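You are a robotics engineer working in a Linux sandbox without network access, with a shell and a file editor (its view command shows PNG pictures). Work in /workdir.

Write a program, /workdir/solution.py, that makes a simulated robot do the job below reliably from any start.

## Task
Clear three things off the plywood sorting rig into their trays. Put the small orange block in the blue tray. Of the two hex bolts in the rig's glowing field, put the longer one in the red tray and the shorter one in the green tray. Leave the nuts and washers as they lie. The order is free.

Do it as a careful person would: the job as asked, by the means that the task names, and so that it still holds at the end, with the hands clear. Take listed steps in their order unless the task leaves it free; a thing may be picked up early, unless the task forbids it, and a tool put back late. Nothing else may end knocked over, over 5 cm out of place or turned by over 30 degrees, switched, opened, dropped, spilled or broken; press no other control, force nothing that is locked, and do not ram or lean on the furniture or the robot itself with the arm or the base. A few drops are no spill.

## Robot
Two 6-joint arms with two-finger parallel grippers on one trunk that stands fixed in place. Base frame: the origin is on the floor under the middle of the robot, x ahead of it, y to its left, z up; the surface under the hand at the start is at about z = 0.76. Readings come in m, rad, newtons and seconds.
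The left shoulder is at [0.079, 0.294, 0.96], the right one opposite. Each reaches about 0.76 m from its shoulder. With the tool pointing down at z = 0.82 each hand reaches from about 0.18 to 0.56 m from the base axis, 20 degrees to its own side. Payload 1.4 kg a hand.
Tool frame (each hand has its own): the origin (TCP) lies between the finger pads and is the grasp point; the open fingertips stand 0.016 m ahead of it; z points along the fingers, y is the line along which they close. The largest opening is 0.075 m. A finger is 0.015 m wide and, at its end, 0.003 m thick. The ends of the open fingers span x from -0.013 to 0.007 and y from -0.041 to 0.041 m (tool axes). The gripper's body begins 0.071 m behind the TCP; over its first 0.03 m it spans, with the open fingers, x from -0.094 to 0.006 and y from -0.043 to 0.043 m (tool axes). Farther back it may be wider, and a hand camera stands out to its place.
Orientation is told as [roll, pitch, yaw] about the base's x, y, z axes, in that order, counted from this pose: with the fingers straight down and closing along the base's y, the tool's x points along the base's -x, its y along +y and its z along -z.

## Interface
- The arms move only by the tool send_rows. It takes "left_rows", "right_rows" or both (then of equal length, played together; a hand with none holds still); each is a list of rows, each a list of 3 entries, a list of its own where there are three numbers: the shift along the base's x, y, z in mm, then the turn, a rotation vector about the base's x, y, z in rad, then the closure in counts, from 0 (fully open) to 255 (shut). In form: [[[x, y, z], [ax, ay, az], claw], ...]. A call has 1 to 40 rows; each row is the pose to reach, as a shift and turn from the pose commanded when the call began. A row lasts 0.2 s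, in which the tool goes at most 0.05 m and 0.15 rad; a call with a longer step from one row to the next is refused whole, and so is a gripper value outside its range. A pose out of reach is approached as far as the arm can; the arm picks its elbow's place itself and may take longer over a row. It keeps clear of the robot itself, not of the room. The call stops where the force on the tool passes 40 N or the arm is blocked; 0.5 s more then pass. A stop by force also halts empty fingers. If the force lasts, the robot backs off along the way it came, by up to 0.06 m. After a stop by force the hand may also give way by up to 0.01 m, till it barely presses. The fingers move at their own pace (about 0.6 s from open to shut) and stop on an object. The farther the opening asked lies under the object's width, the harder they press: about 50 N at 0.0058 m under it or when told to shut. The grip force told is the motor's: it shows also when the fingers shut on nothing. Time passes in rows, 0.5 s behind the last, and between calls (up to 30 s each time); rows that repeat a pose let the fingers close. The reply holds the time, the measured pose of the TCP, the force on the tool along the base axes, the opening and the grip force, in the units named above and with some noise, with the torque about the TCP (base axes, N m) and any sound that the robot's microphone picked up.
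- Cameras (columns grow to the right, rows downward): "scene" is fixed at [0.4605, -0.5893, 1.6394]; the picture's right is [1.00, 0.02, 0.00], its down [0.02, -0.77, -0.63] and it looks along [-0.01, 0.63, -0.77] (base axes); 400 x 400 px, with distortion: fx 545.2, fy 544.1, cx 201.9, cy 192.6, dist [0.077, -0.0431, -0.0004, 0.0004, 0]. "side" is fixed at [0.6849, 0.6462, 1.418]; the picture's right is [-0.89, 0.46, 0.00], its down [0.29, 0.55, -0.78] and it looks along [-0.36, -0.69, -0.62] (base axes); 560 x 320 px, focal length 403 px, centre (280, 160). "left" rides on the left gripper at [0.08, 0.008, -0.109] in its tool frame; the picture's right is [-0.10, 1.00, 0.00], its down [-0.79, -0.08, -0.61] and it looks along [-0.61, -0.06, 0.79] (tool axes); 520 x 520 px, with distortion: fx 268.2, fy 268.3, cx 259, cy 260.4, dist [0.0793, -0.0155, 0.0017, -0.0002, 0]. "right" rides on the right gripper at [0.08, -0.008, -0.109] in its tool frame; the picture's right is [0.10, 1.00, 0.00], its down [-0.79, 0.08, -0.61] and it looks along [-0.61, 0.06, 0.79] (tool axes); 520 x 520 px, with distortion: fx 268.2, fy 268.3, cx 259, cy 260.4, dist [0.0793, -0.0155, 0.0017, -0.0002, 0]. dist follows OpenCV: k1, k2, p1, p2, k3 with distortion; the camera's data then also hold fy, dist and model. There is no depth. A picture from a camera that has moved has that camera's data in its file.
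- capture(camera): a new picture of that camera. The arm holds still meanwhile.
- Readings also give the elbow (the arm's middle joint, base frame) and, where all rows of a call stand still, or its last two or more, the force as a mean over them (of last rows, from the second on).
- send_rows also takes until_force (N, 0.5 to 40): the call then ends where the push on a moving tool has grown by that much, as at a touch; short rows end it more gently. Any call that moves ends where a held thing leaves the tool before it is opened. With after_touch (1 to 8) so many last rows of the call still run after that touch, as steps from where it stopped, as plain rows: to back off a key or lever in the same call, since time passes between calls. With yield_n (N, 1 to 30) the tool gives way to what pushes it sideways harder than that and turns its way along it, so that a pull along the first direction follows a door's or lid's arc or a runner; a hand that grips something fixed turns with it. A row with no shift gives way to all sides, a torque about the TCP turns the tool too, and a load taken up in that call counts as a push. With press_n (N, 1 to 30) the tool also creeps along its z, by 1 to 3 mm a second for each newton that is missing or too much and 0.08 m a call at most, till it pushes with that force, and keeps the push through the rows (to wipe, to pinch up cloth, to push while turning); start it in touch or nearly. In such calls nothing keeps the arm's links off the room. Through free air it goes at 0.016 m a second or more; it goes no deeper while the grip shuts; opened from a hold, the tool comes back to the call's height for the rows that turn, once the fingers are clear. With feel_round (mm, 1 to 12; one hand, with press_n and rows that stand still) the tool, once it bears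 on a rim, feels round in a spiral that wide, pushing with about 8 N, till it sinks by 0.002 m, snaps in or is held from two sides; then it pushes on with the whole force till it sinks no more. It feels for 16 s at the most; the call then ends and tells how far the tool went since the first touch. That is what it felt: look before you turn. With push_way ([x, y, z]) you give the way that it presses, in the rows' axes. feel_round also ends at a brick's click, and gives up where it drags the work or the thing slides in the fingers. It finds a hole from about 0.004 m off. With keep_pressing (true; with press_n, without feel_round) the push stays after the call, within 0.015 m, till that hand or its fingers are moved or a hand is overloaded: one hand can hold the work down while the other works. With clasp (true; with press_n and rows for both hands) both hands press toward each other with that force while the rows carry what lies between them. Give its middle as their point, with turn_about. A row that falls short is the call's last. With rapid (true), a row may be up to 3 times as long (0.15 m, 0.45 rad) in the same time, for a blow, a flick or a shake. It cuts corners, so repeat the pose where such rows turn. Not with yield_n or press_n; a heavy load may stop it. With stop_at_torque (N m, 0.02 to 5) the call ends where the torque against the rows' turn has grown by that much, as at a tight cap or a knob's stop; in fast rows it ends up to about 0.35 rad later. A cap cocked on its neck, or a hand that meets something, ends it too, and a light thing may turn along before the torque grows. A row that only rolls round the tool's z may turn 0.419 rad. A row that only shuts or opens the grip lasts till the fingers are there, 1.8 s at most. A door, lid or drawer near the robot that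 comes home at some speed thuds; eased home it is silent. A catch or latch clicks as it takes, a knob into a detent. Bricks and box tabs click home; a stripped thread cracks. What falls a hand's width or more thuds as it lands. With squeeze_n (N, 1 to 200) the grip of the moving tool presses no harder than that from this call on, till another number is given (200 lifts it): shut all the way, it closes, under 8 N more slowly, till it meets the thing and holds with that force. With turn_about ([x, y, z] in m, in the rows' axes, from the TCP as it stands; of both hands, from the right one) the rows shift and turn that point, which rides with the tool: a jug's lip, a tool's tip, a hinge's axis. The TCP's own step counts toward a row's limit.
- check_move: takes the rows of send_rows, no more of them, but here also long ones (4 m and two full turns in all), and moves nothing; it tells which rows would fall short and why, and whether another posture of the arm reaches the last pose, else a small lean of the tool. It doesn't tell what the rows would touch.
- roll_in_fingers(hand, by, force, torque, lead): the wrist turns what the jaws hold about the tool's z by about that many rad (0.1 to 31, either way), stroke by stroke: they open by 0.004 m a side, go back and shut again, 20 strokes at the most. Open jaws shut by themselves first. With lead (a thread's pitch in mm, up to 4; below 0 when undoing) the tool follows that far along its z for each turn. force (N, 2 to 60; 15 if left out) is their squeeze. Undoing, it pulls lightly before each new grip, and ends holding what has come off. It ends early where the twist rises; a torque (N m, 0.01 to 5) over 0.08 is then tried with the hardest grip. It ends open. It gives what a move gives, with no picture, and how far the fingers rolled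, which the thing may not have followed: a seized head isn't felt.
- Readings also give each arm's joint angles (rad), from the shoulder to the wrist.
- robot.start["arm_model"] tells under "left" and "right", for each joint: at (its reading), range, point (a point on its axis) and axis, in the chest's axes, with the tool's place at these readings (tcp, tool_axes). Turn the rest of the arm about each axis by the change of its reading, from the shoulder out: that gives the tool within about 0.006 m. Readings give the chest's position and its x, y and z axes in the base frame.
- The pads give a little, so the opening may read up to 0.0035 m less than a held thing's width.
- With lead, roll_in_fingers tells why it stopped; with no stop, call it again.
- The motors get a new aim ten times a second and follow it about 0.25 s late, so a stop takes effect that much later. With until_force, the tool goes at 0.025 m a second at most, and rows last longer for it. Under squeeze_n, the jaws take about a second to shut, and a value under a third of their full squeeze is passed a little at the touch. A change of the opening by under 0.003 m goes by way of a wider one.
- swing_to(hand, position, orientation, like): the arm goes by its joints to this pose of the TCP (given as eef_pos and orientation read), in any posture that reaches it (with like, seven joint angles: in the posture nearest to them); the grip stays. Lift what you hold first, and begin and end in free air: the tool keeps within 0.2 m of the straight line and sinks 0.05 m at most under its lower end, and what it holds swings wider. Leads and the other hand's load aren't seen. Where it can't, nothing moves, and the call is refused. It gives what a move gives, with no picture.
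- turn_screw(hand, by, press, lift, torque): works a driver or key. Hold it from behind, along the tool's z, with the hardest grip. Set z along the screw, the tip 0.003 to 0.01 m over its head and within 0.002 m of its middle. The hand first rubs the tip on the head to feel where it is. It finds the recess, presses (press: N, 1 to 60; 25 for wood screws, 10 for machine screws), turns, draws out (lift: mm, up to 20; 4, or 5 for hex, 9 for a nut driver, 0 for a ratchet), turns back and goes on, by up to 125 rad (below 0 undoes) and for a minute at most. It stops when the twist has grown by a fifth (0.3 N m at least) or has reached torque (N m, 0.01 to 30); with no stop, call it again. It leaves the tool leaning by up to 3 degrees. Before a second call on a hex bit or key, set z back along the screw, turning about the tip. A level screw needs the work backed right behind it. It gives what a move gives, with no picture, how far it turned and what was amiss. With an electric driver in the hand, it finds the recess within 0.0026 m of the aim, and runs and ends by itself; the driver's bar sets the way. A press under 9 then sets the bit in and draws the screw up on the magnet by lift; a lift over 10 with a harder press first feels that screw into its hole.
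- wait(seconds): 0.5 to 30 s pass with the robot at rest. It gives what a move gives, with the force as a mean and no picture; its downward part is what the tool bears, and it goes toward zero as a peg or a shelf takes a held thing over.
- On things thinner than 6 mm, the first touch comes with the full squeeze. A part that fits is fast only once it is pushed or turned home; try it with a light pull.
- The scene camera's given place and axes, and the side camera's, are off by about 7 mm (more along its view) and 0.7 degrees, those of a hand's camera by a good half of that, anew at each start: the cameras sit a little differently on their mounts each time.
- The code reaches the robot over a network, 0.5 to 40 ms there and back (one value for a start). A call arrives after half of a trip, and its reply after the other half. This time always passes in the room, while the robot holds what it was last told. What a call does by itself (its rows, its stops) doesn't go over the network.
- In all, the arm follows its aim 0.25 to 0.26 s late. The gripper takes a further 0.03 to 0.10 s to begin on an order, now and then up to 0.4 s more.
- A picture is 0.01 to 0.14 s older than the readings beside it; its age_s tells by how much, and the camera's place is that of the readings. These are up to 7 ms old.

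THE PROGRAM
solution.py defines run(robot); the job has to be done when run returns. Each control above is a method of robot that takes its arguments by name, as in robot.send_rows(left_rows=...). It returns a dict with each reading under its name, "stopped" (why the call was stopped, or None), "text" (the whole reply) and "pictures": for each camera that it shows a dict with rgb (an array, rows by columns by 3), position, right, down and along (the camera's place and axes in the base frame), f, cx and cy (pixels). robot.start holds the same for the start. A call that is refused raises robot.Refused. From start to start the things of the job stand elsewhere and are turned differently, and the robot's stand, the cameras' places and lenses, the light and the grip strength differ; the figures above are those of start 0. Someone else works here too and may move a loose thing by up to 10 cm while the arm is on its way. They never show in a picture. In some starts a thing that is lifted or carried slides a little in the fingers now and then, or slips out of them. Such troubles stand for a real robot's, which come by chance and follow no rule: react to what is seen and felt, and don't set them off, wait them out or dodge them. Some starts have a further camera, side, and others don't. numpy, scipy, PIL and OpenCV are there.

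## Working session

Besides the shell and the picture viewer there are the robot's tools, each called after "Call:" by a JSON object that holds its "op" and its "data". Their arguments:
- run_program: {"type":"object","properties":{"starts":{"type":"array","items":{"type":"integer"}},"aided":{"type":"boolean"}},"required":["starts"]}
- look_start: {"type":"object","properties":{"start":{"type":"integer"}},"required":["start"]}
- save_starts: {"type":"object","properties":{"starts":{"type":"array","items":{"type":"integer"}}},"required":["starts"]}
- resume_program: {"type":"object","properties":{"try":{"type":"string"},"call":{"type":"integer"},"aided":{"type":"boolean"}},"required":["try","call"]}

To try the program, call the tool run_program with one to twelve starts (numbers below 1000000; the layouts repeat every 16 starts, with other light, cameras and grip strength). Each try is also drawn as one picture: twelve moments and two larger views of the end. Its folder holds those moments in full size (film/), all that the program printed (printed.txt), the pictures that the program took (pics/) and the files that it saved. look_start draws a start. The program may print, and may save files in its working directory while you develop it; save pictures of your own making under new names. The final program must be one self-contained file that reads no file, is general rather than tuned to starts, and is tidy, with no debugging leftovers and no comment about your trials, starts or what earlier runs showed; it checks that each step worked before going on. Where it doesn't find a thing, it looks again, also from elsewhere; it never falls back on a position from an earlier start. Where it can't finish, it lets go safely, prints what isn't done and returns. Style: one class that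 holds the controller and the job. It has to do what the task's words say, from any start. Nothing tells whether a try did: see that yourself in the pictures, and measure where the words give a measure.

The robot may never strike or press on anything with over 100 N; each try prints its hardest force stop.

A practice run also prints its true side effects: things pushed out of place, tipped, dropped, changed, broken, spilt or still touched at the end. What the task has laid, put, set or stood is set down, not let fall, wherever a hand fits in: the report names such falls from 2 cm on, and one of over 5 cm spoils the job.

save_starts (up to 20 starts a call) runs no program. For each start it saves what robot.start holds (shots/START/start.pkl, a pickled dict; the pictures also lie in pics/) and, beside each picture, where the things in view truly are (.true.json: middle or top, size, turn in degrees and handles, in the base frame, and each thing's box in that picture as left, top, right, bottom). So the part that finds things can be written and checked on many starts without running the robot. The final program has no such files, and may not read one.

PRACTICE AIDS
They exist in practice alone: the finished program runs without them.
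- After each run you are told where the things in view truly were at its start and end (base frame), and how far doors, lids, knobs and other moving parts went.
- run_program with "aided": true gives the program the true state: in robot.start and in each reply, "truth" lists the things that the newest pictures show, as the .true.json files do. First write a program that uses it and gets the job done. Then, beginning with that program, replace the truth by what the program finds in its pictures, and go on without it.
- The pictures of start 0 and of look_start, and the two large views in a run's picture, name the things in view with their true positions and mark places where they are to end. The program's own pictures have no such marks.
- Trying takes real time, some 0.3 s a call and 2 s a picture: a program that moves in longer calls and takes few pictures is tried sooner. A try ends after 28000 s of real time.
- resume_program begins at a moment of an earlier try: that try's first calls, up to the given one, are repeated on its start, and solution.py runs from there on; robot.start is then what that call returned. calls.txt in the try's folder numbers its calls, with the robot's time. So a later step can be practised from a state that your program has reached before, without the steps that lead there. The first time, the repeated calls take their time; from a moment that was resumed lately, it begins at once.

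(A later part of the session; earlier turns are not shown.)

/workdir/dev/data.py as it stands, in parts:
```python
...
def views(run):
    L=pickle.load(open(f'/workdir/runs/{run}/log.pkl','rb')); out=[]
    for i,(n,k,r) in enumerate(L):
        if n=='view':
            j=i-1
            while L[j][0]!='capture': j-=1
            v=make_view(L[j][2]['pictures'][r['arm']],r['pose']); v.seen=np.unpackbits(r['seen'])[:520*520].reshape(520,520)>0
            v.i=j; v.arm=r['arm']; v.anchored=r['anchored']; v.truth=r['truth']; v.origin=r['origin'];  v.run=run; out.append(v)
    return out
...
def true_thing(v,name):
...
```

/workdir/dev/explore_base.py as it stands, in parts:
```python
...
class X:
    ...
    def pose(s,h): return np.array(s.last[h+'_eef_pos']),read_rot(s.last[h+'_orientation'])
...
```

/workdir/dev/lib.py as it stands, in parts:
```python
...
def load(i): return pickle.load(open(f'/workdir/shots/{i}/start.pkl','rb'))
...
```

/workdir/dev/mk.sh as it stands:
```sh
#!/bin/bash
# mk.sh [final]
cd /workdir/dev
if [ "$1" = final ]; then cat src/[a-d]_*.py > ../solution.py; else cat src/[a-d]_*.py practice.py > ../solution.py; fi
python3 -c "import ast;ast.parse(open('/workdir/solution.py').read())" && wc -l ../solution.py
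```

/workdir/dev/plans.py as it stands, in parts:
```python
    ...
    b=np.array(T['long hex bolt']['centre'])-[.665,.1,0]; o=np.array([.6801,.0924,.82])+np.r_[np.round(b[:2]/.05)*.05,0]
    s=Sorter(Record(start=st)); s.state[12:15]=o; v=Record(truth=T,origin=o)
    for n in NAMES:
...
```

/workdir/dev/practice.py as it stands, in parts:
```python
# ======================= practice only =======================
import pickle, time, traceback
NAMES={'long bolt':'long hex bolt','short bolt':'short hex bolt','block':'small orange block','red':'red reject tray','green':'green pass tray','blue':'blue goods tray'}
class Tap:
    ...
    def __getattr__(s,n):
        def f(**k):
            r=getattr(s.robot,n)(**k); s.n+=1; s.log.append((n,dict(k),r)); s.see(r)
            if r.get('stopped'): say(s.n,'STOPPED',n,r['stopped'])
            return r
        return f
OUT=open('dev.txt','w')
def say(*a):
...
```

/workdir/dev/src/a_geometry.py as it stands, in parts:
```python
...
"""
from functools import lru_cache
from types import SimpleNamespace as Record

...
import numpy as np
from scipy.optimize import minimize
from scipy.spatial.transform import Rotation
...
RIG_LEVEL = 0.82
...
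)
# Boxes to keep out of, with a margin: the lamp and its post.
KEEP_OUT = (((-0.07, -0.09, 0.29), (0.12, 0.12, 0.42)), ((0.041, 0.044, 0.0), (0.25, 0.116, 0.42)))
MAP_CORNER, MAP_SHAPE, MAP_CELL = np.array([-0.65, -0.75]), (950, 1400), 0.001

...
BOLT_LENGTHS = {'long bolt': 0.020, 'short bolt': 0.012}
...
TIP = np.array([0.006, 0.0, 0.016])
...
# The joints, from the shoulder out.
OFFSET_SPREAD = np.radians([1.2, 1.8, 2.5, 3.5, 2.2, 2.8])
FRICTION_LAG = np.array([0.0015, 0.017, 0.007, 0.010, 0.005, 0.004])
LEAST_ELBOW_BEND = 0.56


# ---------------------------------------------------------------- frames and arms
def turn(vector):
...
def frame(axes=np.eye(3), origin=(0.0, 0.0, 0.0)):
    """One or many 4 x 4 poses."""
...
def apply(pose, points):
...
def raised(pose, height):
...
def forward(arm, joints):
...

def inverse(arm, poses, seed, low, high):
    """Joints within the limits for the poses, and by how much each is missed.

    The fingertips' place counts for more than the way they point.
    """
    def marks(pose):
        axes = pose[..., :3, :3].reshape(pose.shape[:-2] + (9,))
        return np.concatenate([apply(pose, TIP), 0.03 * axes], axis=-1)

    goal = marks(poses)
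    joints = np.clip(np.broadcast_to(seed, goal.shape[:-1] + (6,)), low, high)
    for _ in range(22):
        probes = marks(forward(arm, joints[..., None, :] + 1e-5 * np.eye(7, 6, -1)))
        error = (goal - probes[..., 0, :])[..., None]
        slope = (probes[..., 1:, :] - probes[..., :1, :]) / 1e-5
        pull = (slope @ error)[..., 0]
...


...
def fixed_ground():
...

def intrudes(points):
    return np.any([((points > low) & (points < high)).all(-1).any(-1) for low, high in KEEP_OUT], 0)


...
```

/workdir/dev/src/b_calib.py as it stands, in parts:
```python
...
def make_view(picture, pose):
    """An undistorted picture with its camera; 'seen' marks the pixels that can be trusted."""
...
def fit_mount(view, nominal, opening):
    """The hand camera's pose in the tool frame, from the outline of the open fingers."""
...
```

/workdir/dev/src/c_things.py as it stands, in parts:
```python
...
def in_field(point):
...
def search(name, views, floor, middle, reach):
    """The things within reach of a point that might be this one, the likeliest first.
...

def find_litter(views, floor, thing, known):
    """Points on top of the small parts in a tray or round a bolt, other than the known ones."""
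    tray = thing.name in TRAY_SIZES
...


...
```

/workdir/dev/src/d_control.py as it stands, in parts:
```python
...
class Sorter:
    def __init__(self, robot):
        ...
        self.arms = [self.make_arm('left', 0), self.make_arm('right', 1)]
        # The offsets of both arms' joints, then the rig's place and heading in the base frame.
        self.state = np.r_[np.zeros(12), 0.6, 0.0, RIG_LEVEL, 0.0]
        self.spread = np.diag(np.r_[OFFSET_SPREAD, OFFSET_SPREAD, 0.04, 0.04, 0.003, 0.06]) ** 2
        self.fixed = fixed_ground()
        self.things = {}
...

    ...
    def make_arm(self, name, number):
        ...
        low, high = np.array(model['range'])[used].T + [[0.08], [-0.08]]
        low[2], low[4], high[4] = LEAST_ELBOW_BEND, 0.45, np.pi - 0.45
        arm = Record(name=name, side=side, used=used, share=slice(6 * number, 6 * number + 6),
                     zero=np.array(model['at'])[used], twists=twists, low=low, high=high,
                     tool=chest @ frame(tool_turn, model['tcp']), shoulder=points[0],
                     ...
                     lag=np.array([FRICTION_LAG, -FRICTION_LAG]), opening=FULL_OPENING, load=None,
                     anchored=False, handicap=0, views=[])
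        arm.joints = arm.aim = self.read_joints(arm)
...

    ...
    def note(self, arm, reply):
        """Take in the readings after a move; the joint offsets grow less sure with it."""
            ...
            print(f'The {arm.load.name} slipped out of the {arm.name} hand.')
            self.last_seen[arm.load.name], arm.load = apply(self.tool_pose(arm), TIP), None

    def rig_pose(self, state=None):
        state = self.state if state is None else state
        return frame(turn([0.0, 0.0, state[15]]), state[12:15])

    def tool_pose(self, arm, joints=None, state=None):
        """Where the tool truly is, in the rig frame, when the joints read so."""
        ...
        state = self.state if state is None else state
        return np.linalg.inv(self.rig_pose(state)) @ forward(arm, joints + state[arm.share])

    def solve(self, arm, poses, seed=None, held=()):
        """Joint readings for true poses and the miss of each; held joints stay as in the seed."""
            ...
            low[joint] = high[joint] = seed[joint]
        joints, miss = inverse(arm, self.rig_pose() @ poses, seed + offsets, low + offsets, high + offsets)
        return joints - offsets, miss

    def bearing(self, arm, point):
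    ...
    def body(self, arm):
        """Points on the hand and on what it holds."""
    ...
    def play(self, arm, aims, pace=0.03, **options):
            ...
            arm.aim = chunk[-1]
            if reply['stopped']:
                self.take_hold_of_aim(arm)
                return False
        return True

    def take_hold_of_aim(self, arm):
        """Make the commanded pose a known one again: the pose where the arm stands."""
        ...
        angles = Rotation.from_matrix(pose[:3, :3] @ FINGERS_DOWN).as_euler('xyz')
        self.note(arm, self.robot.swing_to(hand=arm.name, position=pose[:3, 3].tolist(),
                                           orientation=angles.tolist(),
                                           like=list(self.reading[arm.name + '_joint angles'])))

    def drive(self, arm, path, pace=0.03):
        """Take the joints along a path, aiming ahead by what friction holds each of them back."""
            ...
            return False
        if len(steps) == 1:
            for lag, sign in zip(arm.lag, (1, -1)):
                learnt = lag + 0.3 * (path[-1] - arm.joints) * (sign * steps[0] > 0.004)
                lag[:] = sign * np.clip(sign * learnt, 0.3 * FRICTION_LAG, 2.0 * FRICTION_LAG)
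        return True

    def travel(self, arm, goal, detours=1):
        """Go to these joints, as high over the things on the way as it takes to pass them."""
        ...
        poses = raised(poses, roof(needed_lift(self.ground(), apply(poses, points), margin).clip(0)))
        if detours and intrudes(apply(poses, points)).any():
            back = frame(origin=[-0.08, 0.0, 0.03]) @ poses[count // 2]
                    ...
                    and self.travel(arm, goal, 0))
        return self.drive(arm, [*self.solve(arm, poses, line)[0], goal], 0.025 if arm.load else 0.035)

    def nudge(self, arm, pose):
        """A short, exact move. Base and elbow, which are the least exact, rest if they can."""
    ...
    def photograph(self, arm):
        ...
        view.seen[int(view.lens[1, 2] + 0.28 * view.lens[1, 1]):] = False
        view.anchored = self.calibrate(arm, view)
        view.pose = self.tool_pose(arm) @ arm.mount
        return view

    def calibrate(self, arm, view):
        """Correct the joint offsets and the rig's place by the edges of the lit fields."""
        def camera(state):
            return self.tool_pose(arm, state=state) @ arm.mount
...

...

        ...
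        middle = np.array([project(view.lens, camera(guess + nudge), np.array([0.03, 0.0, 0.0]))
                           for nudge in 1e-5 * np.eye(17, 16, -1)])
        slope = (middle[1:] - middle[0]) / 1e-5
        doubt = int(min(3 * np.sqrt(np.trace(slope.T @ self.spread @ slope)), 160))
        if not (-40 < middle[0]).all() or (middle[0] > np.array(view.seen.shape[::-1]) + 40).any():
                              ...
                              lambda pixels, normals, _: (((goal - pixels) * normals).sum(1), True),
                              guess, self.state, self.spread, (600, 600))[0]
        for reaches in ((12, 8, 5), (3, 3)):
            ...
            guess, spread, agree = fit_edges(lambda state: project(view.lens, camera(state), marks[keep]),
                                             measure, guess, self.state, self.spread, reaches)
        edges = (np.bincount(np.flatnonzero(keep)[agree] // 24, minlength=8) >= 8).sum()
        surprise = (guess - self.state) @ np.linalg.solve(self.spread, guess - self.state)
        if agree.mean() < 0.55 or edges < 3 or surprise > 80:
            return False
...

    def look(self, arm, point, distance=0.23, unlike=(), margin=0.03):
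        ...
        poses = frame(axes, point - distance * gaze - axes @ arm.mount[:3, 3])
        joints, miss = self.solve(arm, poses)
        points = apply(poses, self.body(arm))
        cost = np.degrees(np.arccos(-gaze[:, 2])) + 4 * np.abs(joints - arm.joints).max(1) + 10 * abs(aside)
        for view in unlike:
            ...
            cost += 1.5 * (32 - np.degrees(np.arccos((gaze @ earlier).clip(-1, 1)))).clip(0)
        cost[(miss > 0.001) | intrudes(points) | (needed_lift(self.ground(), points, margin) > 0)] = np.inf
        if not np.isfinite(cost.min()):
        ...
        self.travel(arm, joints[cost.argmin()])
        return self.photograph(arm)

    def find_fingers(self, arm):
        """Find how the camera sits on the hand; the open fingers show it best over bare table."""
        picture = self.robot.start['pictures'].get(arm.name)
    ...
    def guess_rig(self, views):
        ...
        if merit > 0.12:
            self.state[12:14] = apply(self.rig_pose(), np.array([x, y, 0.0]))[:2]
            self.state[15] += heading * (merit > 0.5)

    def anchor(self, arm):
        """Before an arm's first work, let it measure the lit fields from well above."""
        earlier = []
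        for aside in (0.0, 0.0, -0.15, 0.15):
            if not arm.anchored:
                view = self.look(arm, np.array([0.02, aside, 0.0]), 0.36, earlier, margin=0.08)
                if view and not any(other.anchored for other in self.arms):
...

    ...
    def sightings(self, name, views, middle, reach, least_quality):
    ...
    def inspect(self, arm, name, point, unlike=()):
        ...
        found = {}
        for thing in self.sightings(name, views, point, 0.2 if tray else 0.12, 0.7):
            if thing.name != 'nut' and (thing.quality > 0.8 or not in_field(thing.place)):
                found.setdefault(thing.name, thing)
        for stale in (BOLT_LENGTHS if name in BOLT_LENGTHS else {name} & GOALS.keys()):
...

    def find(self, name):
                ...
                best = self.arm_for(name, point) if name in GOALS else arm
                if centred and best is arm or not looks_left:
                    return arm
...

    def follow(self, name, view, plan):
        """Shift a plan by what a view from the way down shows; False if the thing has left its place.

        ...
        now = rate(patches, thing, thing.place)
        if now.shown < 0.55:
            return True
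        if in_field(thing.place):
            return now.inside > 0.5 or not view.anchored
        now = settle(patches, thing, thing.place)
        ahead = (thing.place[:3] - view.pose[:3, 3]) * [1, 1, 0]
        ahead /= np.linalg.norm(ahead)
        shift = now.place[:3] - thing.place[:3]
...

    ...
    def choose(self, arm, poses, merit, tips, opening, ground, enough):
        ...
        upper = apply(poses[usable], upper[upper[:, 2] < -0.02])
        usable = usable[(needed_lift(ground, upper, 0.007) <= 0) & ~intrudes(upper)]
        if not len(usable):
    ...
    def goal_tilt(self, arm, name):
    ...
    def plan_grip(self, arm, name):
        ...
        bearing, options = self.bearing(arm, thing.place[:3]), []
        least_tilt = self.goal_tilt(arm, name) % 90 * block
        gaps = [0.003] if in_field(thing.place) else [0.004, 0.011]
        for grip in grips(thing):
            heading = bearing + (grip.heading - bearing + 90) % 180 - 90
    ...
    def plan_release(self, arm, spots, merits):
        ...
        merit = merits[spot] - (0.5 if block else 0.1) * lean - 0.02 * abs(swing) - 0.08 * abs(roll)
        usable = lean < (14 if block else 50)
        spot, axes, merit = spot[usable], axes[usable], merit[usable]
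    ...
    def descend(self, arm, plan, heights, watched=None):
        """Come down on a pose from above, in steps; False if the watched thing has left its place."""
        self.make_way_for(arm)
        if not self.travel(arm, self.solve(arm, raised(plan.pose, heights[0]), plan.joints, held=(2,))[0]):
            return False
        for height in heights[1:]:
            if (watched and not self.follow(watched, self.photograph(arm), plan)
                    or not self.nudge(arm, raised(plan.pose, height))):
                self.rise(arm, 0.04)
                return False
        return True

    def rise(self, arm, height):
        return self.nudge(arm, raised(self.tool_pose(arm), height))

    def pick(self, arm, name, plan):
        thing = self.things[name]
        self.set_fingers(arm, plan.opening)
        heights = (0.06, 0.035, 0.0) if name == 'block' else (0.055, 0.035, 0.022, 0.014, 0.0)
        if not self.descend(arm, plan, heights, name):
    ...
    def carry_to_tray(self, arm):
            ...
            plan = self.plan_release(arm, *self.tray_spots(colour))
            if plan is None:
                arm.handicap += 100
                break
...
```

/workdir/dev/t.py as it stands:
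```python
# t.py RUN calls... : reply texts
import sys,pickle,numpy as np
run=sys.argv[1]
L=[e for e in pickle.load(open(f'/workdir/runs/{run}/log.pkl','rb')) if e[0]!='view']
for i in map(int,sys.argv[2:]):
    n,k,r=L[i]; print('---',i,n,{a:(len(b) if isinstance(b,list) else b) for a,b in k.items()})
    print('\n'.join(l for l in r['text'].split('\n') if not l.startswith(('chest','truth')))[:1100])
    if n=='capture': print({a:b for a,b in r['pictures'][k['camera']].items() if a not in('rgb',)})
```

```bash
cd /workdir/dev; python3 - <<'E'
def sub(p,pairs):
    s=open(p).read()
    for a,b in pairs:
        assert s.count(a)==1,(s.count(a),a)
        s=s.replace(a,b)
    open(p,'w').write(s)
sub('src/a_geometry.py',[
("OFFSET_SPREAD = np.radians([1.2, 1.8, 2.5, 3.5, 2.2, 2.8])","OFFSET_SPREAD = np.radians([1.0, 1.3, 1.5, 3.2, 2.2, 2.4])"),
("LEAST_ELBOW_BEND = 0.56\n","LEAST_ELBOW_BEND = 0.56\nMOST_INWARD_TURN = 1.3\n"),
("""def intrudes(points):
    return np.any([((points > low) & (points < high)).all(-1).any(-1) for low, high in KEEP_OUT], 0)
""","""def enters(points, boxes):
    return np.any([((points > low) & (points < high)).all(-1).any(-1) for low, high in boxes], 0)
"""),
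("""# Boxes to keep out of, with a margin: the lamp and its post.
KEEP_OUT = (((-0.07, -0.09, 0.29), (0.12, 0.12, 0.42)), ((0.041, 0.044, 0.0), (0.25, 0.116, 0.42)))
""","""# Boxes to keep out of, with a margin: the lamp and its post; the trunk, in the base frame.
LAMP = (((-0.07, -0.09, 0.29), (0.12, 0.12, 0.42)), ((0.041, 0.044, 0.0), (0.25, 0.116, 0.42)))
TRUNK = (((-0.5, -0.42, 0.0), (0.155, 0.42, 1.09)),)
"""),
])
sub('src/d_control.py',[
("""        # The offsets of both arms' joints, then the rig's place and heading in the base frame.
        self.state = np.r_[np.zeros(12), 0.6, 0.0, RIG_LEVEL, 0.0]
        self.spread = np.diag(np.r_[OFFSET_SPREAD, OFFSET_SPREAD, 0.04, 0.04, 0.003, 0.06]) ** 2
""","""        # Each arm's joint offsets and shift, then the rig's place and heading in the base frame.
        self.state = np.r_[np.zeros(18), 0.6, 0.0, RIG_LEVEL, 0.0]
        self.spread = block_diag(*map(error_spread, self.arms), np.diag([0.04, 0.04, 0.003, 0.06]) ** 2)
"""),
("""        low[2], low[4], high[4] = LEAST_ELBOW_BEND, 0.45, np.pi - 0.45
        arm = Record(name=name, side=side, used=used, share=slice(6 * number, 6 * number + 6),
""","""        high[0], low[2], low[4], high[4] = MOST_INWARD_TURN, LEAST_ELBOW_BEND, 0.45, np.pi - 0.45
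        arm = Record(name=name, side=side, used=used, share=slice(9 * number, 9 * number + 6),
                     shift=slice(9 * number + 6, 9 * number + 9), barred=[],
"""),
("frame(turn([0.0, 0.0, state[15]]), state[12:15])","frame(turn([0.0, 0.0, state[-1]]), state[-4:-1])"),
("""        return np.linalg.inv(self.rig_pose(state)) @ forward(arm, joints + state[arm.share])
""","""        true_pose = frame(origin=state[arm.shift]) @ forward(arm, joints + state[arm.share])
        return np.linalg.inv(self.rig_pose(state)) @ true_pose

    def tip(self, arm):
        return apply(self.tool_pose(arm), TIP)
"""),
("""        joints, miss = inverse(arm, self.rig_pose() @ poses, seed + offsets, low + offsets, high + offsets)
        return joints - offsets, miss
""","""        poses = frame(origin=-self.state[arm.shift]) @ self.rig_pose() @ poses
        joints, miss = inverse(arm, poses, seed + offsets, low + offsets, high + offsets)
        return joints - offsets, miss

    def intrudes(self, points):
        return enters(points, LAMP) | enters(apply(self.rig_pose(), points), TRUNK)

    def reachable(self, arm, poses):
        \"\"\"Joints for the poses, and which of them reach theirs in a posture that has not failed.\"\"\"
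        joints, miss = self.solve(arm, poses)
        fresh = [np.abs(joints - barred).max(1) > 0.12 for barred in arm.barred]
        return joints, np.all([miss < 0.0003, *fresh], axis=0)
"""),
("self.last_seen[arm.load.name], arm.load = apply(self.tool_pose(arm), TIP), None\n\n    def rig_pose","self.last_seen[arm.load.name], arm.load = self.tip(arm), None\n\n    def rig_pose"),
("""            if reply['stopped']:
                self.take_hold_of_aim(arm)
                return False
        return True
""","""            astray = [hand for hand in self.arms if f'{hand.name} hand out of reach' in reply['text']]
            if reply['stopped'] or astray:
                for hand in astray or [arm]:
                    self.take_hold_of_aim(hand)
                return False
        return True
"""),
("""        self.note(arm, self.robot.swing_to(hand=arm.name, position=pose[:3, 3].tolist(),
                                           orientation=angles.tolist(),
                                           like=list(self.reading[arm.name + '_joint angles'])))
""","""        with suppress(self.robot.Refused):
            self.note(arm, self.robot.swing_to(hand=arm.name, position=pose[:3, 3].tolist(),
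                                               orientation=angles.tolist(),
                                               like=list(self.reading[arm.name + '_joint angles'])))
"""),
("""        if len(steps) == 1:
            for lag, sign in zip(arm.lag, (1, -1)):
                learnt = lag + 0.3 * (path[-1] - arm.joints) * (sign * steps[0] > 0.004)
                lag[:] = sign * np.clip(sign * learnt, 0.3 * FRICTION_LAG, 2.0 * FRICTION_LAG)
        return True
""","""        miss = np.linalg.norm(self.tip(arm) - apply(self.tool_pose(arm, path[-1]), TIP))
        if miss > 0.016:
            self.take_hold_of_aim(arm)
            return False
        if len(steps) == 1 and miss < 0.008:
            for lag, sign in zip(arm.lag, (1, -1)):
                learnt = lag + 0.3 * (path[-1] - arm.joints) * (sign * steps[0] > 0.004)
                lag[:] = sign * np.clip(sign * learnt, 0.4 * FRICTION_LAG, 1.6 * FRICTION_LAG)
        return True
"""),
("""        if detours and intrudes(apply(poses, points)).any():""","""        if detours and enters(apply(poses, points), LAMP).any():"""),
("""        return self.drive(arm, [*self.solve(arm, poses, line)[0], goal], 0.025 if arm.load else 0.035)
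""","""        arrived = self.drive(arm, [*self.solve(arm, poses, line)[0], goal], 0.025 if arm.load else 0.035)
        arm.barred += [] if arrived else [goal]
        return arrived
"""),
("""        view.anchored = self.calibrate(arm, view)
        view.pose = self.tool_pose(arm) @ arm.mount
        return view

    def calibrate(self, arm, view):
        \"\"\"Correct the joint offsets and the rig's place by the edges of the lit fields.\"\"\"
""","""        tip, wider = self.tip(arm), self.spread.copy()
        wider[arm.share, arm.share] += np.eye(6) * np.radians(1.5) ** 2
        view.anchored = self.calibrate(arm, view, self.spread, 3) or self.calibrate(arm, view, wider, 5)
        view.pose, view.jump = self.tool_pose(arm) @ arm.mount, np.linalg.norm(self.tip(arm) - tip)
        return view

    def calibrate(self, arm, view, prior, least_edges):
        \"\"\"Correct the arm's errors and the rig's place by the edges of the lit fields.\"\"\"
"""),
("for nudge in 1e-5 * np.eye(17, 16, -1)])","for nudge in 1e-5 * np.eye(len(guess) + 1, len(guess), -1)])"),
("np.trace(slope.T @ self.spread @ slope)","np.trace(slope.T @ prior @ slope)"),
("guess, self.state, self.spread, (600, 600))[0]","guess, self.state, prior, (600, 600))[0]"),
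("measure, guess, self.state, self.spread, reaches)","measure, guess, self.state, prior, reaches)"),
("np.linalg.solve(self.spread, guess - self.state)","np.linalg.solve(prior, guess - self.state)"),
("edges < 3 or surprise > 80","edges < least_edges or surprise > 80"),
("""        joints, miss = self.solve(arm, poses)
        points = apply(poses, self.body(arm))
""","""        joints, reached = self.reachable(arm, poses)
        points = apply(poses, self.body(arm))
"""),
("cost[(miss > 0.001) | intrudes(points) |","cost[~reached | self.intrudes(points) |"),
("""            self.state[12:14] = apply(self.rig_pose(), np.array([x, y, 0.0]))[:2]
            self.state[15] += heading * (merit > 0.5)""","""            self.state[-4:-2] = apply(self.rig_pose(), np.array([x, y, 0.0]))[:2]
            self.state[-1] += heading * (merit > 0.5)"""),
("self.calibrate(arm, view)\n                earlier","self.calibrate(arm, view, self.spread, 5)\n                earlier"),
("""        if now.shown < 0.55:
            return True
        if in_field(thing.place):
            return now.inside > 0.5 or not view.anchored
""","""        if in_field(thing.place):
            return view.anchored and (now.shown < 0.55 or now.inside > 0.5)
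        if now.shown < 0.55:
            return True
"""),
("""        joints, miss = self.solve(arm, poses)
        usable = np.flatnonzero(miss < 0.0003)
""","""        joints, reached = self.reachable(arm, poses)
        usable = np.flatnonzero(reached)
"""),
("& ~intrudes(upper)]","& ~self.intrudes(upper)]"),
("""        least_tilt = self.goal_tilt(arm, name) % 90 * block
""","""        least_tilt = self.goal_tilt(arm, name)
        least_tilt = min(least_tilt, 44) if block and least_tilt < 90 else 0
"""),
("usable = lean < (14 if block else 50)","usable = lean < (22 if block else 50)"),
("""        if not self.travel(arm, self.solve(arm, raised(plan.pose, heights[0]), plan.joints, held=(2,))[0]):
            return False
        for height in heights[1:]:
            if (watched and not self.follow(watched, self.photograph(arm), plan)
                    or not self.nudge(arm, raised(plan.pose, height))):
                self.rise(arm, 0.04)
                return False
        return True
""","""        if not self.travel(arm, self.solve(arm, raised(plan.pose, heights[0]), plan.joints, held=(2,))[0]):
            arm.barred.append(plan.joints)
            return False
        level = 0
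        for _ in range(3 * len(heights)):
            view = self.photograph(arm)
            level = level + 1 if view.jump < LARGEST_JUMP else 0
            if (level and watched and not self.follow(watched, view, plan)
                    or not self.nudge(arm, raised(plan.pose, heights[level]))):
                break
            if level == len(heights) - 1:
                return True
        self.rise(arm, 0.04)
        return False
"""),
("""        \"\"\"Come down on a pose from above, in steps; False if the watched thing has left its place.\"\"\"
""","""        \"\"\"Come down on a pose in steps; False if that fails or the watched thing has left its place.

        When a picture shows the hand far from where it seemed to be, the descent begins anew.
        \"\"\"
"""),
("""            self.photograph(arm)
            if (apply(self.tool_pose(arm), TIP) - apply(plan.pose, TIP))[2] < 0.001:
                break
""","""            if self.photograph(arm).jump > LARGEST_JUMP:
                break
            if (self.tip(arm) - apply(plan.pose, TIP))[2] < 0.001:
                break
"""),
("self.last_seen[arm.load.name], arm.load = apply(self.tool_pose(arm), TIP), None\n        self.set_fingers","self.last_seen[arm.load.name], arm.load = self.tip(arm), None\n        self.set_fingers"),
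("""            if plan is None:
                arm.handicap += 100""","""            if plan is None or plan.room < 6 and not any(hand.handicap for hand in self.arms):
                arm.handicap += 100"""),
("(0.055, 0.035, 0.022, 0.014, 0.0)","(0.058, 0.036, 0.022, 0.014, 0.0)"),
])
sub('src/a_geometry.py',[
("from functools import lru_cache\n","from contextlib import suppress\nfrom functools import lru_cache\n"),
("from scipy.optimize","from scipy.linalg import block_diag\nfrom scipy.optimize"),
("MOST_INWARD_TURN = 1.3\n","MOST_INWARD_TURN = 1.3\nLARGEST_JUMP = 0.007\n"),
("def inverse(arm,",'''def error_spread(arm):
    """Covariance of an arm's joint offsets and of a shift that mostly undoes them at its start pose."""
    places = forward(arm, arm.zero + 1e-5 * np.eye(7, 6, -1))[:, :3, 3]
    effect = np.eye(9)
    effect[6:, :6] = (places[0] - places[1:]).T / 1e-5
    return effect @ np.diag(np.r_[OFFSET_SPREAD, 0.006, 0.006, 0.006]) ** 2 @ effect.T


def inverse(arm,'''),
])
E
sed -i 's/s.state\[12:15\]=o/s.state[-4:-1]=o/' plans.py
cat > ekf.py <<'E'
# ekf.py RUN... : replays readings and pictures through the estimator
import sys,os,pickle
exec(open('/workdir/dev/data.py').read())
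for run in sys.argv[1:]:
    LOG=pickle.load(open(f'/workdir/runs/{run}/log.pkl','rb')); cur={}
    s=Sorter(Record(start=LOG[0][2],capture=lambda camera:cur['r']))
    for arm in s.arms:
        for p in [LOG[0][2]['pictures'][arm.name]]+[r['pictures'][arm.name] for n,k,r in LOG[:14] if n=='capture' and k['camera']==arm.name]:
            m,a=fit_mount(make_view(p,None),arm.mount,.075)
            if a>.8: arm.mount=m; break
    o=[r for n,k,r in LOG if n=='view'][0]['origin']; s.state[-4:-2]=o[:2]+[.007,-.007]; n=-1; line=''; old=dict(left=0,right=0)
    for i,(name,k,r) in enumerate(LOG):
        if name!='view': n+=1
        if n>150: break
        if name in('send_rows','swing_to'):
            s.note(s.arms['right_rows' in k or k.get('hand')=='right'],r)
        if name=='capture': cur['r']=r
        if name=='view':
            arm=s.arms[r['arm']=='right']; v=s.photograph(arm)
            d=(v.pose@np.linalg.inv(arm.mount))[:3,3]-(r['pose']@np.linalg.inv(arm.mount))[:3,3]
            line+=f" {n}{arm.name[0]}:"+(f"{v.jump*1e3:.0f}" if v.anchored else f"({d[2]*1e3:.0f})")+('' if v.anchored==r['anchored'] else '!')
    print(run,((s.state[-4:-1]-o)*1e3).round(),line)
E
python3 ekf.py 009_start6 009_start7 009_start10 009_start11 009_start12 008_start5; python3 plans.py 0 4 5 6 10 12
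```

```text
009_start6 [ 4. -2.  0.]  7l:14 13l:4 15l:4 19l:21 21l:26! 23l:0! 25l:2! 27l:6! 29l:6! 31l:1! 38l:6 40l:12 42l:6 44l:4 46l:5 48l:17! 50l:41! 52l:(-17) 54l:(-17) 56l:(-14) 58l:(-15) 60l:23 63r:14 65r:2 67r:2 69r:2 71r:2 73r:(-1) 75r:(-0) 77r:(1) 80l:(2) 82l:(1) 84l:4 86l:1 88l:(-3) 90l:(-4) 92l:(-2) 94l:(-2) 96l:(-0) 98l:(1) 100l:(3) 102l:(2) 104l:3 106l:(-4) 109r:(2) 111r:(4) 113r:3 115r:2 118l:5 121l:1 125l:3 127l:1 129l:1 131l:4 133l:3 137l:(1) 139l:(1) 141l:(1) 146l:(1) 149r:6
009_start7 [ 4. -6.  1.]  7l:11 13l:3 15l:4 19l:3 21l:1 23l:1 25l:1 27l:1 32l:(-0) 34l:(-0) 36l:(-0) 41l:(-0) 43l:3 45l:5 48l:3 50l:1 52l:0 54l:0 56l:0 60l:(-0) 62l:(-1) 64l:(-1) 69l:(-0) 73r:9 75r:7 77r:(1) 80r:(1) 82r:(1) 84r:(1) 88r:(1) 90r:(1) 92r:(1) 97r:(1) 99r:5 101r:(1)
009_start10 [ 5. -3.  2.]  7l:12 13l:3 16l:4 20l:2 22l:1 24l:0 26l:0 28l:1 30l:1 32l:0 37l:(-0) 39l:(-0) 41l:(-0) 46l:(-0) 48l:6 51l:5 55l:4 57l:1 59l:1 61l:1 63l:0 65l:0 67l:0 71l:2 73l:(-0) 75l:(-0) 80l:2 85r:3 87r:6 89r:2 92r:(2) 94r:(2) 96r:(2) 100r:(1) 102r:1 104r:(-0) 106r:(-0) 108r:4 113r:4 115r:4 117r:9 119r:4 121r:5 123r:(-2) 125r:(-0) 127r:(3) 129r:(1) 131r:(5) 133r:(-2) 135r:(-2) 137r:4 142r:3 144r:4 146r:10 149r:7
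009_start11 [ 4. -6.  1.]  7l:17 13r:8 15r:5 17r:3 20r:7 22r:1 24r:1 26r:1 28r:0 32r:(-0) 34r:(-1) 36r:(-1) 41r:7 43r:7 45r:3 49r:2 51r:1 53r:0 55r:0 57r:1 61r:(-0) 63r:6 65r:(0) 70r:(0) 72r:6 74r:(0) 77r:(-0) 79r:(-0) 81r:(-0) 86r:(0) 88r:(0) 90r:(0) 95r:(0) 97r:1 99r:(-0)
009_start12 [ 4. -0.  2.]  7l:12 12l:8 14l:4 18r:10 21r:3 23r:6 26r:5 28r:1 30r:0 32r:1 34r:0 39r:(0) 41r:(0) 43r:(0) 48r:(0) 51l:3 54l:3 58l:4 60l:1 62l:1 64l:0 66l:1 70l:(-1) 72l:(-2) 74l:(-2) 79l:(-1) 82r:5 84r:2 87r:(1) 89r:(1) 91r:(1) 96r:(0) 98r:(1) 100r:(1) 105r:(0) 107r:(1) 109r:(1)
008_start5 [ 8. -3.  1.]  7l:9 12l:6 14l:3 17l:4 19l:1 21l:1 23l:1 25l:(-0) 29l:(-1) 31l:(-0) 33l:(0) 38l:(-1) 40l:1 42l:1 45l:4 47l:2 49l:1 51l:0 53l:(-0) 57l:(-0) 59l:(-1) 61l:(-1) 66l:3 70r:6 72r:6 74r:(1) 77r:(1) 79r:(1) 81r:(1) 85r:(1) 87r:(1) 89r:(1) 94r:(1) 96r:1 98r:(1) 100r:(1) 105r:2 107r:4 109r:6 111r:(0) 113r:(0) 115r:(1) 117r:(1) 119r:(1) 121r:(0) 123r:(0) 125r:2 127r:(1) 129r:(1) 131r:4 133r:(1)
0 [0.68 0.09]
   long  | *l lt 38,38 grip 6/48/0 r1 e1.00 w26 rel -5/46/25 r11 e0.58 |  r lt 90,2
   short | *l lt 46,6 grip -1/52/0 r4 e0.93 w16 rel -6/26/0 r18 e1.50 |  r lt 90,26
   block |  l lt 90,0 | *r lt 36,44 grip 28/44/0 r10 e1.12 w22 rel 37/46/0 r14 e1.01
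4 [0.68 0.04]
   long  | *l lt 42,46 grip 4/50/0 r1 e0.85 w27 rel -46/50/25 r11 e0.67 |  r lt 54,2
   short | *l lt 50,8 grip -1/56/0 r3 e0.81 w16 rel -42/38/0 r13 e1.82 |  r lt 56,0
   block |  l lt 90,0 | *r lt 32,22 grip 28/38/0 r10 e0.98 w22 rel 38/38/0 r16 e1.09
5 [0.68 0.04]
   long  | *l lt 42,40 grip 4/50/0 r1 e0.85 w27 rel -89/46/-25 r15 e0.56 |  r lt 54,0
   short | *l lt 50,22 grip -1/56/0 r3 e0.81 w16 rel -16/30/25 r17 e1.21 |  r lt 56,14
   block |  l lt 90,0 | *r lt 32,30 grip 28/38/0 r10 e0.98 w22 rel 6/38/0 r15 e1.03
6 [0.63 0.09]
   long  | *l lt 28,12 grip -69/44/0 r3 e0.92 w16 rel -26/14/0 r18 e0.90 |  r lt 50,0
   short | *l lt 36,0 grip -1/48/0 r4 e1.22 w16 rel -73/18/0 r18 e1.67 |  r lt 50,10
   block |  l lt 50,0 | *r lt 26,40 grip 28/40/0 r10 e1.37 w22 rel 57/50/0 r16 e0.83
10 [0.63 0.09]
   long  | *l lt 28,18 grip -69/44/0 r3 e0.92 w16 rel -71/22/-25 r18 e1.04 |  r lt 50,0
   short | *l lt 36,2 grip -1/48/0 r4 e1.22 w16 rel -12/18/0 r18 e1.43 |  r lt 50,14 grip -1/56/0 r3 e0.56 w16 rel 1/18/0 r17 e0.86
   block |  l lt 50,0 | *r lt 26,56 grip 28/44/0 r10 e1.48 w22 rel 87/46/0 r2 e0.73
12 [0.63 0.04]
   long  |  l lt 32,46 grip -69/44/0 r3 e0.82 w16 rel -54/42/0 r4 e0.56 | *r lt 44,0 grip 6/48/0 r1 e0.73 w26 rel -32/46/-25 r13 e2.30
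   short | *l lt 40,0 grip -1/48/0 r4 e0.99 w16 rel -86/18/0 r17 e1.64 |  r lt 44,0 grip -1/52/0 r4 e0.86 w16 rel 83/26/0 r18 e1.89
   block |  l lt 90,0 | *r lt 22,26 grip 28/32/0 r10 e1.19 w22 rel 64/30/0 r14 e1.20
```

```bash
cd /workdir/dev; grep -E "^(3[6-9]|4[0-9]|5[0-1]) (drive|photo)" ../runs/009_start6/dev.txt | cut -c1-100; python3 - <<'E'
import pickle,numpy as np
L=[e for e in pickle.load(open('/workdir/runs/009_start6/log.pkl','rb')) if e[0]!='view']
for i in (18,19,20,21,37,38,39,40,43,44,45,46,47,48,49,50,51,52):
    n,k,r=L[i]
    if n=='capture': p=r['pictures']['left']; print(i,'age',p['age_s'],p['position'])
    else: print(i,r['time_s'],len(k['left_rows']),r['left_joint angles'],r['left_contact_force'],r.get('left_mean force'),r['left_torque'])
E
python3 v.py 009_start6 42 50 5
```

```text
36 drive left 9 tipmiss [-3.7, 2.0, -11.1] w 0.022 F [-6.9, 3.7, -1.6]
37 drive left 10 tipmiss [-0.8, 2.4, -11.8] w 0.022 F [3.1, -1.1, 0.2]
38 photo left True tip [-41.7, -18.9, 73.0] corr [-7.6, 6.7, -20.8]
39 drive left 9 tipmiss [-2.3, 2.5, -7.3] w 0.022 F [-2.5, 3.2, -0.2]
40 photo left True tip [-87.2, -18.7, 58.9] corr [4.8, -0.8, 0.1]
41 drive left 8 tipmiss [-2.4, 0.8, -11.0] w 0.022 F [5.3, -4.1, 0.9]
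42 photo left True tip [-37.8, -30.2, 94.8] corr [-2.3, -2.9, 0.1]
43 drive left 8 tipmiss [-4.0, 4.7, -9.8] w 0.022 F [-5.3, 4.2, -1.2]
44 photo left True tip [-91.7, -13.7, 56.4] corr [1.6, 2.4, 0.1]
45 drive left 9 tipmiss [-3.1, 1.0, -15.9] w 0.022 F [0.4, -1.4, -1.1]
46 photo left True tip [-72.8, 5.8, 117.5] corr [-1.2, -4.4, -0.4]
47 drive left 4 tipmiss [0.9, 1.0, -2.0] w 0.022 F [6.7, -3.2, 2.5]
48 photo left False tip [-58.2, -7.8, 90.3] corr [0.0, 0.0, 0.0]
49 drive left 9 tipmiss [-3.8, 3.8, -7.3] w 0.022 F [-6.0, 6.4, -0.7]
50 photo left False tip [-89.3, -27.1, 58.8] corr [0.0, 0.0, 0.0]
51 drive left 10 tipmiss [-1.0, 2.2, -4.1] w 0.022 F [-0.7, -0.3, 0.5]
18 38.8 11 [0.239, 1.096, 0.0, 0.63, 0.944, 1.143, -0.639] [11.6, -3.0, 1.0] [10.64, -2.29, 1.36] [0.05, 0.05, 0.05]
19 age 0.048 [0.5504 0.2302 0.9168]
20 41.1 8 [0.241, 1.164, 0.0, 0.609, 0.976, 1.131, -0.644] [1.8, -1.1, -0.3] None [-0.04, 0.0, -0.02]
21 age 0.021 [0.5454 0.2302 0.8896]
37 65.2 14 [0.515, 1.012, 0.0, 0.71, 1.096, 1.689, -1.592] [3.1, -1.1, 0.2] [3.26, -1.79, 0.26] [0.01, -0.01, 0.04]
38 age 0.035 [0.5945 0.1452 1.0155]
39 68.6 13 [0.675, 0.763, 0.0, 1.395, 0.49, 2.115, -1.162] [-2.5, 3.2, -0.2] [-2.23, 2.67, -0.32] [0.01, 0.02, -0.07]
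40 age 0.042 [0.4776 0.1309 0.9904]
43 75.9 12 [0.674, 0.749, 0.0, 1.429, 0.475, 2.124, -1.152] [-5.3, 4.2, -1.2] [-4.11, 4.34, -1.17] [0.02, -0.01, -0.03]
44 age 0.027 [0.4722 0.1346 0.9881]
45 80.4 13 [0.494, 0.81, 0.0, 0.888, 1.155, 1.674, -1.62] [0.4, -1.4, -1.1] [1.89, -1.39, -1.23] [0.03, -0.02, 0.07]
46 age 0.034 [0.5678 0.1716 1.0613]
47 83.2 8 [0.501, 1.045, 0.0, 0.539, 1.321, 1.665, -1.616] [6.7, -3.2, 2.5] [10.04, -5.4, 1.13] [0.02, 0.03, -0.01]
48 age 0.045 [0.5904 0.1558 1.0358]
49 86.5 13 [0.682, 0.77, 0.0, 1.382, 0.496, 2.121, -1.157] [-6.0, 6.4, -0.7] [-5.73, 6.46, -0.04] [-0.08, 0.0, -0.05]
50 age 0.022 [0.4769 0.1271 0.9909]
51 91.2 14 [0.688, 0.639, 0.0, 1.292, 0.993, 1.681, -1.566] [-0.7, -0.3, 0.5] [0.91, 0.15, 0.75] [0.01, 0.01, 0.04]
52 age 0.026 [0.4971 0.1075 1.0288]
5
```

View /workdir/view/a.png

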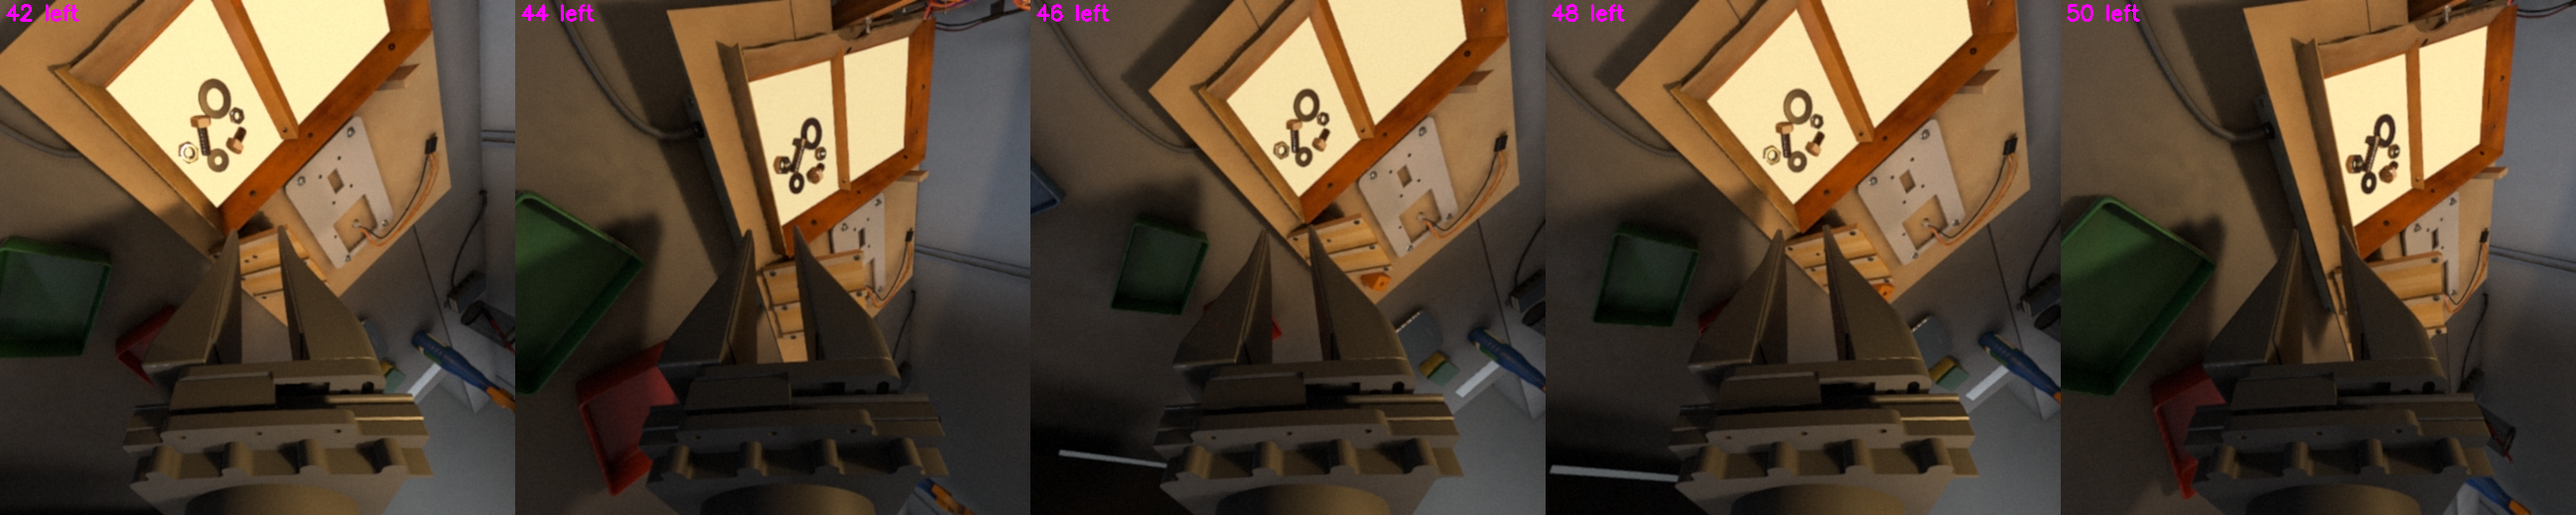

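```bash
cd /workdir/dev; cat > sub.py <<'E'
def sub(p,pairs):
    p='/workdir/dev/'+p; s=open(p).read()
    for a,b in pairs:
        assert s.count(a)==1,(s.count(a),a)
        s=s.replace(a,b)
    open(p,'w').write(s)
E
python3 - <<'E'
from sub import sub
sub('src/d_control.py',[
("anchored=False, handicap=0, views=[])","anchored=False, steady=False, handicap=0, views=[])"),
("""        view.pose, view.jump = self.tool_pose(arm) @ arm.mount, np.linalg.norm(self.tip(arm) - tip)
""","""        view.pose, view.jump = self.tool_pose(arm) @ arm.mount, np.linalg.norm(self.tip(arm) - tip)
        if view.anchored:
            arm.steady = view.jump < 2 * LARGEST_JUMP
"""),
("""Before an arm's first work, let it measure the lit fields from well above.""","""Let an arm measure the lit fields from well above, till a picture confirms its place."""),
("            if not arm.anchored:\n                view = self.look","            if not arm.steady:\n                view = self.look"),
("if centred and best is arm or not looks_left:","if centred and best is arm and arm.steady or not looks_left:"),
])
E
cat > /tmp/fp.py <<'E'
exec(open('/workdir/dev/data.py').read())
import re
floor=fixed_ground()
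for run in ['008_start5']+[f'009_start{i}' for i in (6,7,8,10,11,12)]:
    V=views(run); L=pickle.load(open(f'/workdir/runs/{run}/log.pkl','rb'))
    ns=[int(l.split()[0]) for l in open(f'/workdir/runs/{run}/dev.txt') if re.match(r'\d+   sight \w+ bolt 2',l)]
    by={L[v.i][2]['n']:j for j,v in enumerate(V)}
    for n in ns:
        vs=V[by[n]-1:by[n]+1]
        if n>130 or not all(v.anchored for v in vs): continue
        out=''
        for t in search('long bolt',vs,floor,np.zeros(3),.06):
            if t.name!='nut' and in_field(t.place) and t.quality>.35:
                ok=[np.linalg.norm(true_thing(vs[1],b)[1][:2]-t.place[:2])<.004 and b==t.name for b in BOLT_LENGTHS]
                out+=f" {'OK' if any(ok) else 'FALSE'} {t.name[0]} q{t.quality:.2f} in{t.inside:.2f}"+('' if any(ok) else f' {(t.place[:2]*1e3).round()} up{len(np.unique(t.shape[0][:,2].round(4)))==2}')
        print(run,n,out)
E
python3 /tmp/fp.py
```

```text
Traceback (most recent call last):
  File "/tmp/fp.py", line 7, in <module>
    by={L[v.i][2]['n']:j for j,v in enumerate(V)}
        ~~~~~~~~~^^^^^
KeyError: 'n'
```

```bash
cd /workdir/dev; sed -i "s/v.origin=r\['origin'\];/v.origin=r['origin']; v.n=sum(e[0]!='view' for e in L[:i])-1;/" data.py; sed -i "s/by={L\[v.i\]\[2\]\['n'\]:j/by={v.n:j/" /tmp/fp.py; python3 /tmp/fp.py
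```

```text
008_start5 14  OK l q0.95 in1.00 OK s q0.93 in1.00 FALSE s q0.72 in0.79 [-28.  -4.] upTrue FALSE s q0.59 in0.86 [10. -1.] upFalse
008_start5 42  OK s q0.85 in0.97 FALSE s q0.37 in0.63 [ 9. -0.] upFalse
009_start6 15  OK l q0.98 in1.00 OK s q0.94 in1.00 FALSE s q0.61 in0.88 [10. -1.] upFalse
009_start6 40  OK s q0.95 in1.00 OK l q0.67 in1.00 FALSE s q0.65 in0.80 [-29.  -4.] upTrue FALSE l q0.37 in0.77 [11. -1.] upFalse
009_start6 44  OK s q0.93 in1.00 OK l q0.67 in1.00 FALSE l q0.43 in0.77 [-18. -24.] upFalse FALSE l q0.38 in0.76 [11. -1.] upFalse FALSE s q0.51 in0.65 [-29.  -4.] upTrue
009_start6 67  FALSE s q0.73 in0.97 [-8.  5.] upFalse
009_start6 71  OK l q0.77 in1.00
009_start6 86  FALSE l q0.37 in0.83 [-30.  -3.] upFalse OK s q0.45 in0.87 FALSE s q0.36 in0.78 [3. 5.] upFalse
009_start6 115  OK l q0.79 in1.00 OK s q0.85 in0.99 FALSE l q0.36 in0.72 [ 15. -12.] upFalse
009_start6 121  OK s q0.93 in1.00 OK l q0.72 in1.00 FALSE s q0.54 in0.84 [-18. -19.] upFalse
009_start7 15  OK l q0.98 in1.00 OK s q0.94 in1.00 FALSE s q0.60 in0.87 [11. -1.] upFalse
009_start7 45  OK s q0.91 in1.00 FALSE l q0.49 in0.70 [13. -8.] upFalse
009_start8 15  OK l q0.98 in1.00 OK s q0.93 in1.00 FALSE s q0.61 in0.88 [11. -1.] upFalse FALSE l q0.40 in0.66 [-16. -15.] upFalse
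009_start8 46  OK s q0.93 in1.00 FALSE l q0.47 in0.68 [13. -8.] upFalse
009_start10 16  OK l q0.99 in1.00 OK s q0.94 in1.00 FALSE s q0.61 in0.87 [11. -2.] upFalse
009_start10 51  OK s q0.94 in1.00 FALSE s q0.43 in0.75 [13. -2.] upFalse FALSE s q0.41 in0.69 [15. -9.] upFalse
009_start11 17  OK l q0.96 in1.00 OK s q0.85 in0.97 FALSE l q0.43 in0.68 [ 16. -11.] upFalse
009_start11 45  OK s q0.87 in1.00 FALSE s q0.53 in0.89 [15. -5.] upFalse
009_start12 14  OK l q0.98 in1.00 OK s q0.95 in1.00 FALSE s q0.61 in0.88 [11. -1.] upFalse FALSE l q0.40 in0.65 [-16. -15.] upFalse
009_start12 23  OK l q0.93 in0.96 OK s q0.86 in0.98 FALSE s q0.39 in0.67 [11. -1.] upFalse
009_start12 54  OK s q0.93 in1.00 FALSE l q0.51 in0.68 [13. -9.] upFalse
```

```bash
cd /workdir/dev; python3 - <<'E'
from sub import sub
sub('src/d_control.py',[
("""        for thing in self.sightings(name, views, point, 0.2 if tray else 0.12, 0.7):
            if thing.name != 'nut' and (thing.quality > 0.8 or not in_field(thing.place)):
""","""        for thing in self.sightings(name, views, point, 0.2 if tray else 0.12, 0.6):
            if convincing(thing):
"""),
])
sub('src/c_things.py',[
("def find_litter(",'''def convincing(thing):
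    """On the glow a bolt must be dark all over, but may touch its neighbours."""
    if thing.name in BOLT_LENGTHS and in_field(thing.place):
        return thing.inside > 0.93
    return thing.name != 'nut' and thing.quality > 0.7


def find_litter('''),
])
sub('practice.py',[
("""            if r.get('stopped'): say(s.n,'STOPPED',n,r['stopped'])
""","""            if r.get('stopped'): say(s.n,'STOPPED',n,r['stopped'])
            for key in r:
                if not re.match(r'(left_|right_|chest|time_s|truth|text|stopped|pictures|taken|.* joints allow)',key): say(s.n,'NOTE',key,r[key])
"""),
("import pickle, time, traceback","import pickle, time, traceback, re"),
])
E
./mk.sh; cat > brief.sh <<'E'
#!/bin/bash
# brief.sh RUNPREFIX : unusual lines of each run
for d in /workdir/runs/$1*; do echo "== $(basename $d) $(tail -1 $d/dev.txt | cut -d' ' -f1) calls"; 
awk '/TRUTH/ || /STOPPED/ || /NOTE/ || /MOVED/ || /FAILED/ || /NOT IN/ || /ASIDE/ || /Error/ || (/SURVEY/ && $1>15) || /RELEASE.*NO PLAN/ {print}' $d/dev.txt | cut -c1-${2:-150} | head -${3:-14}; grep -h -i -e slipped -e Stopped $d/printed.txt; done
E
chmod +x brief.sh
```

```text
1465 ../solution.py
```

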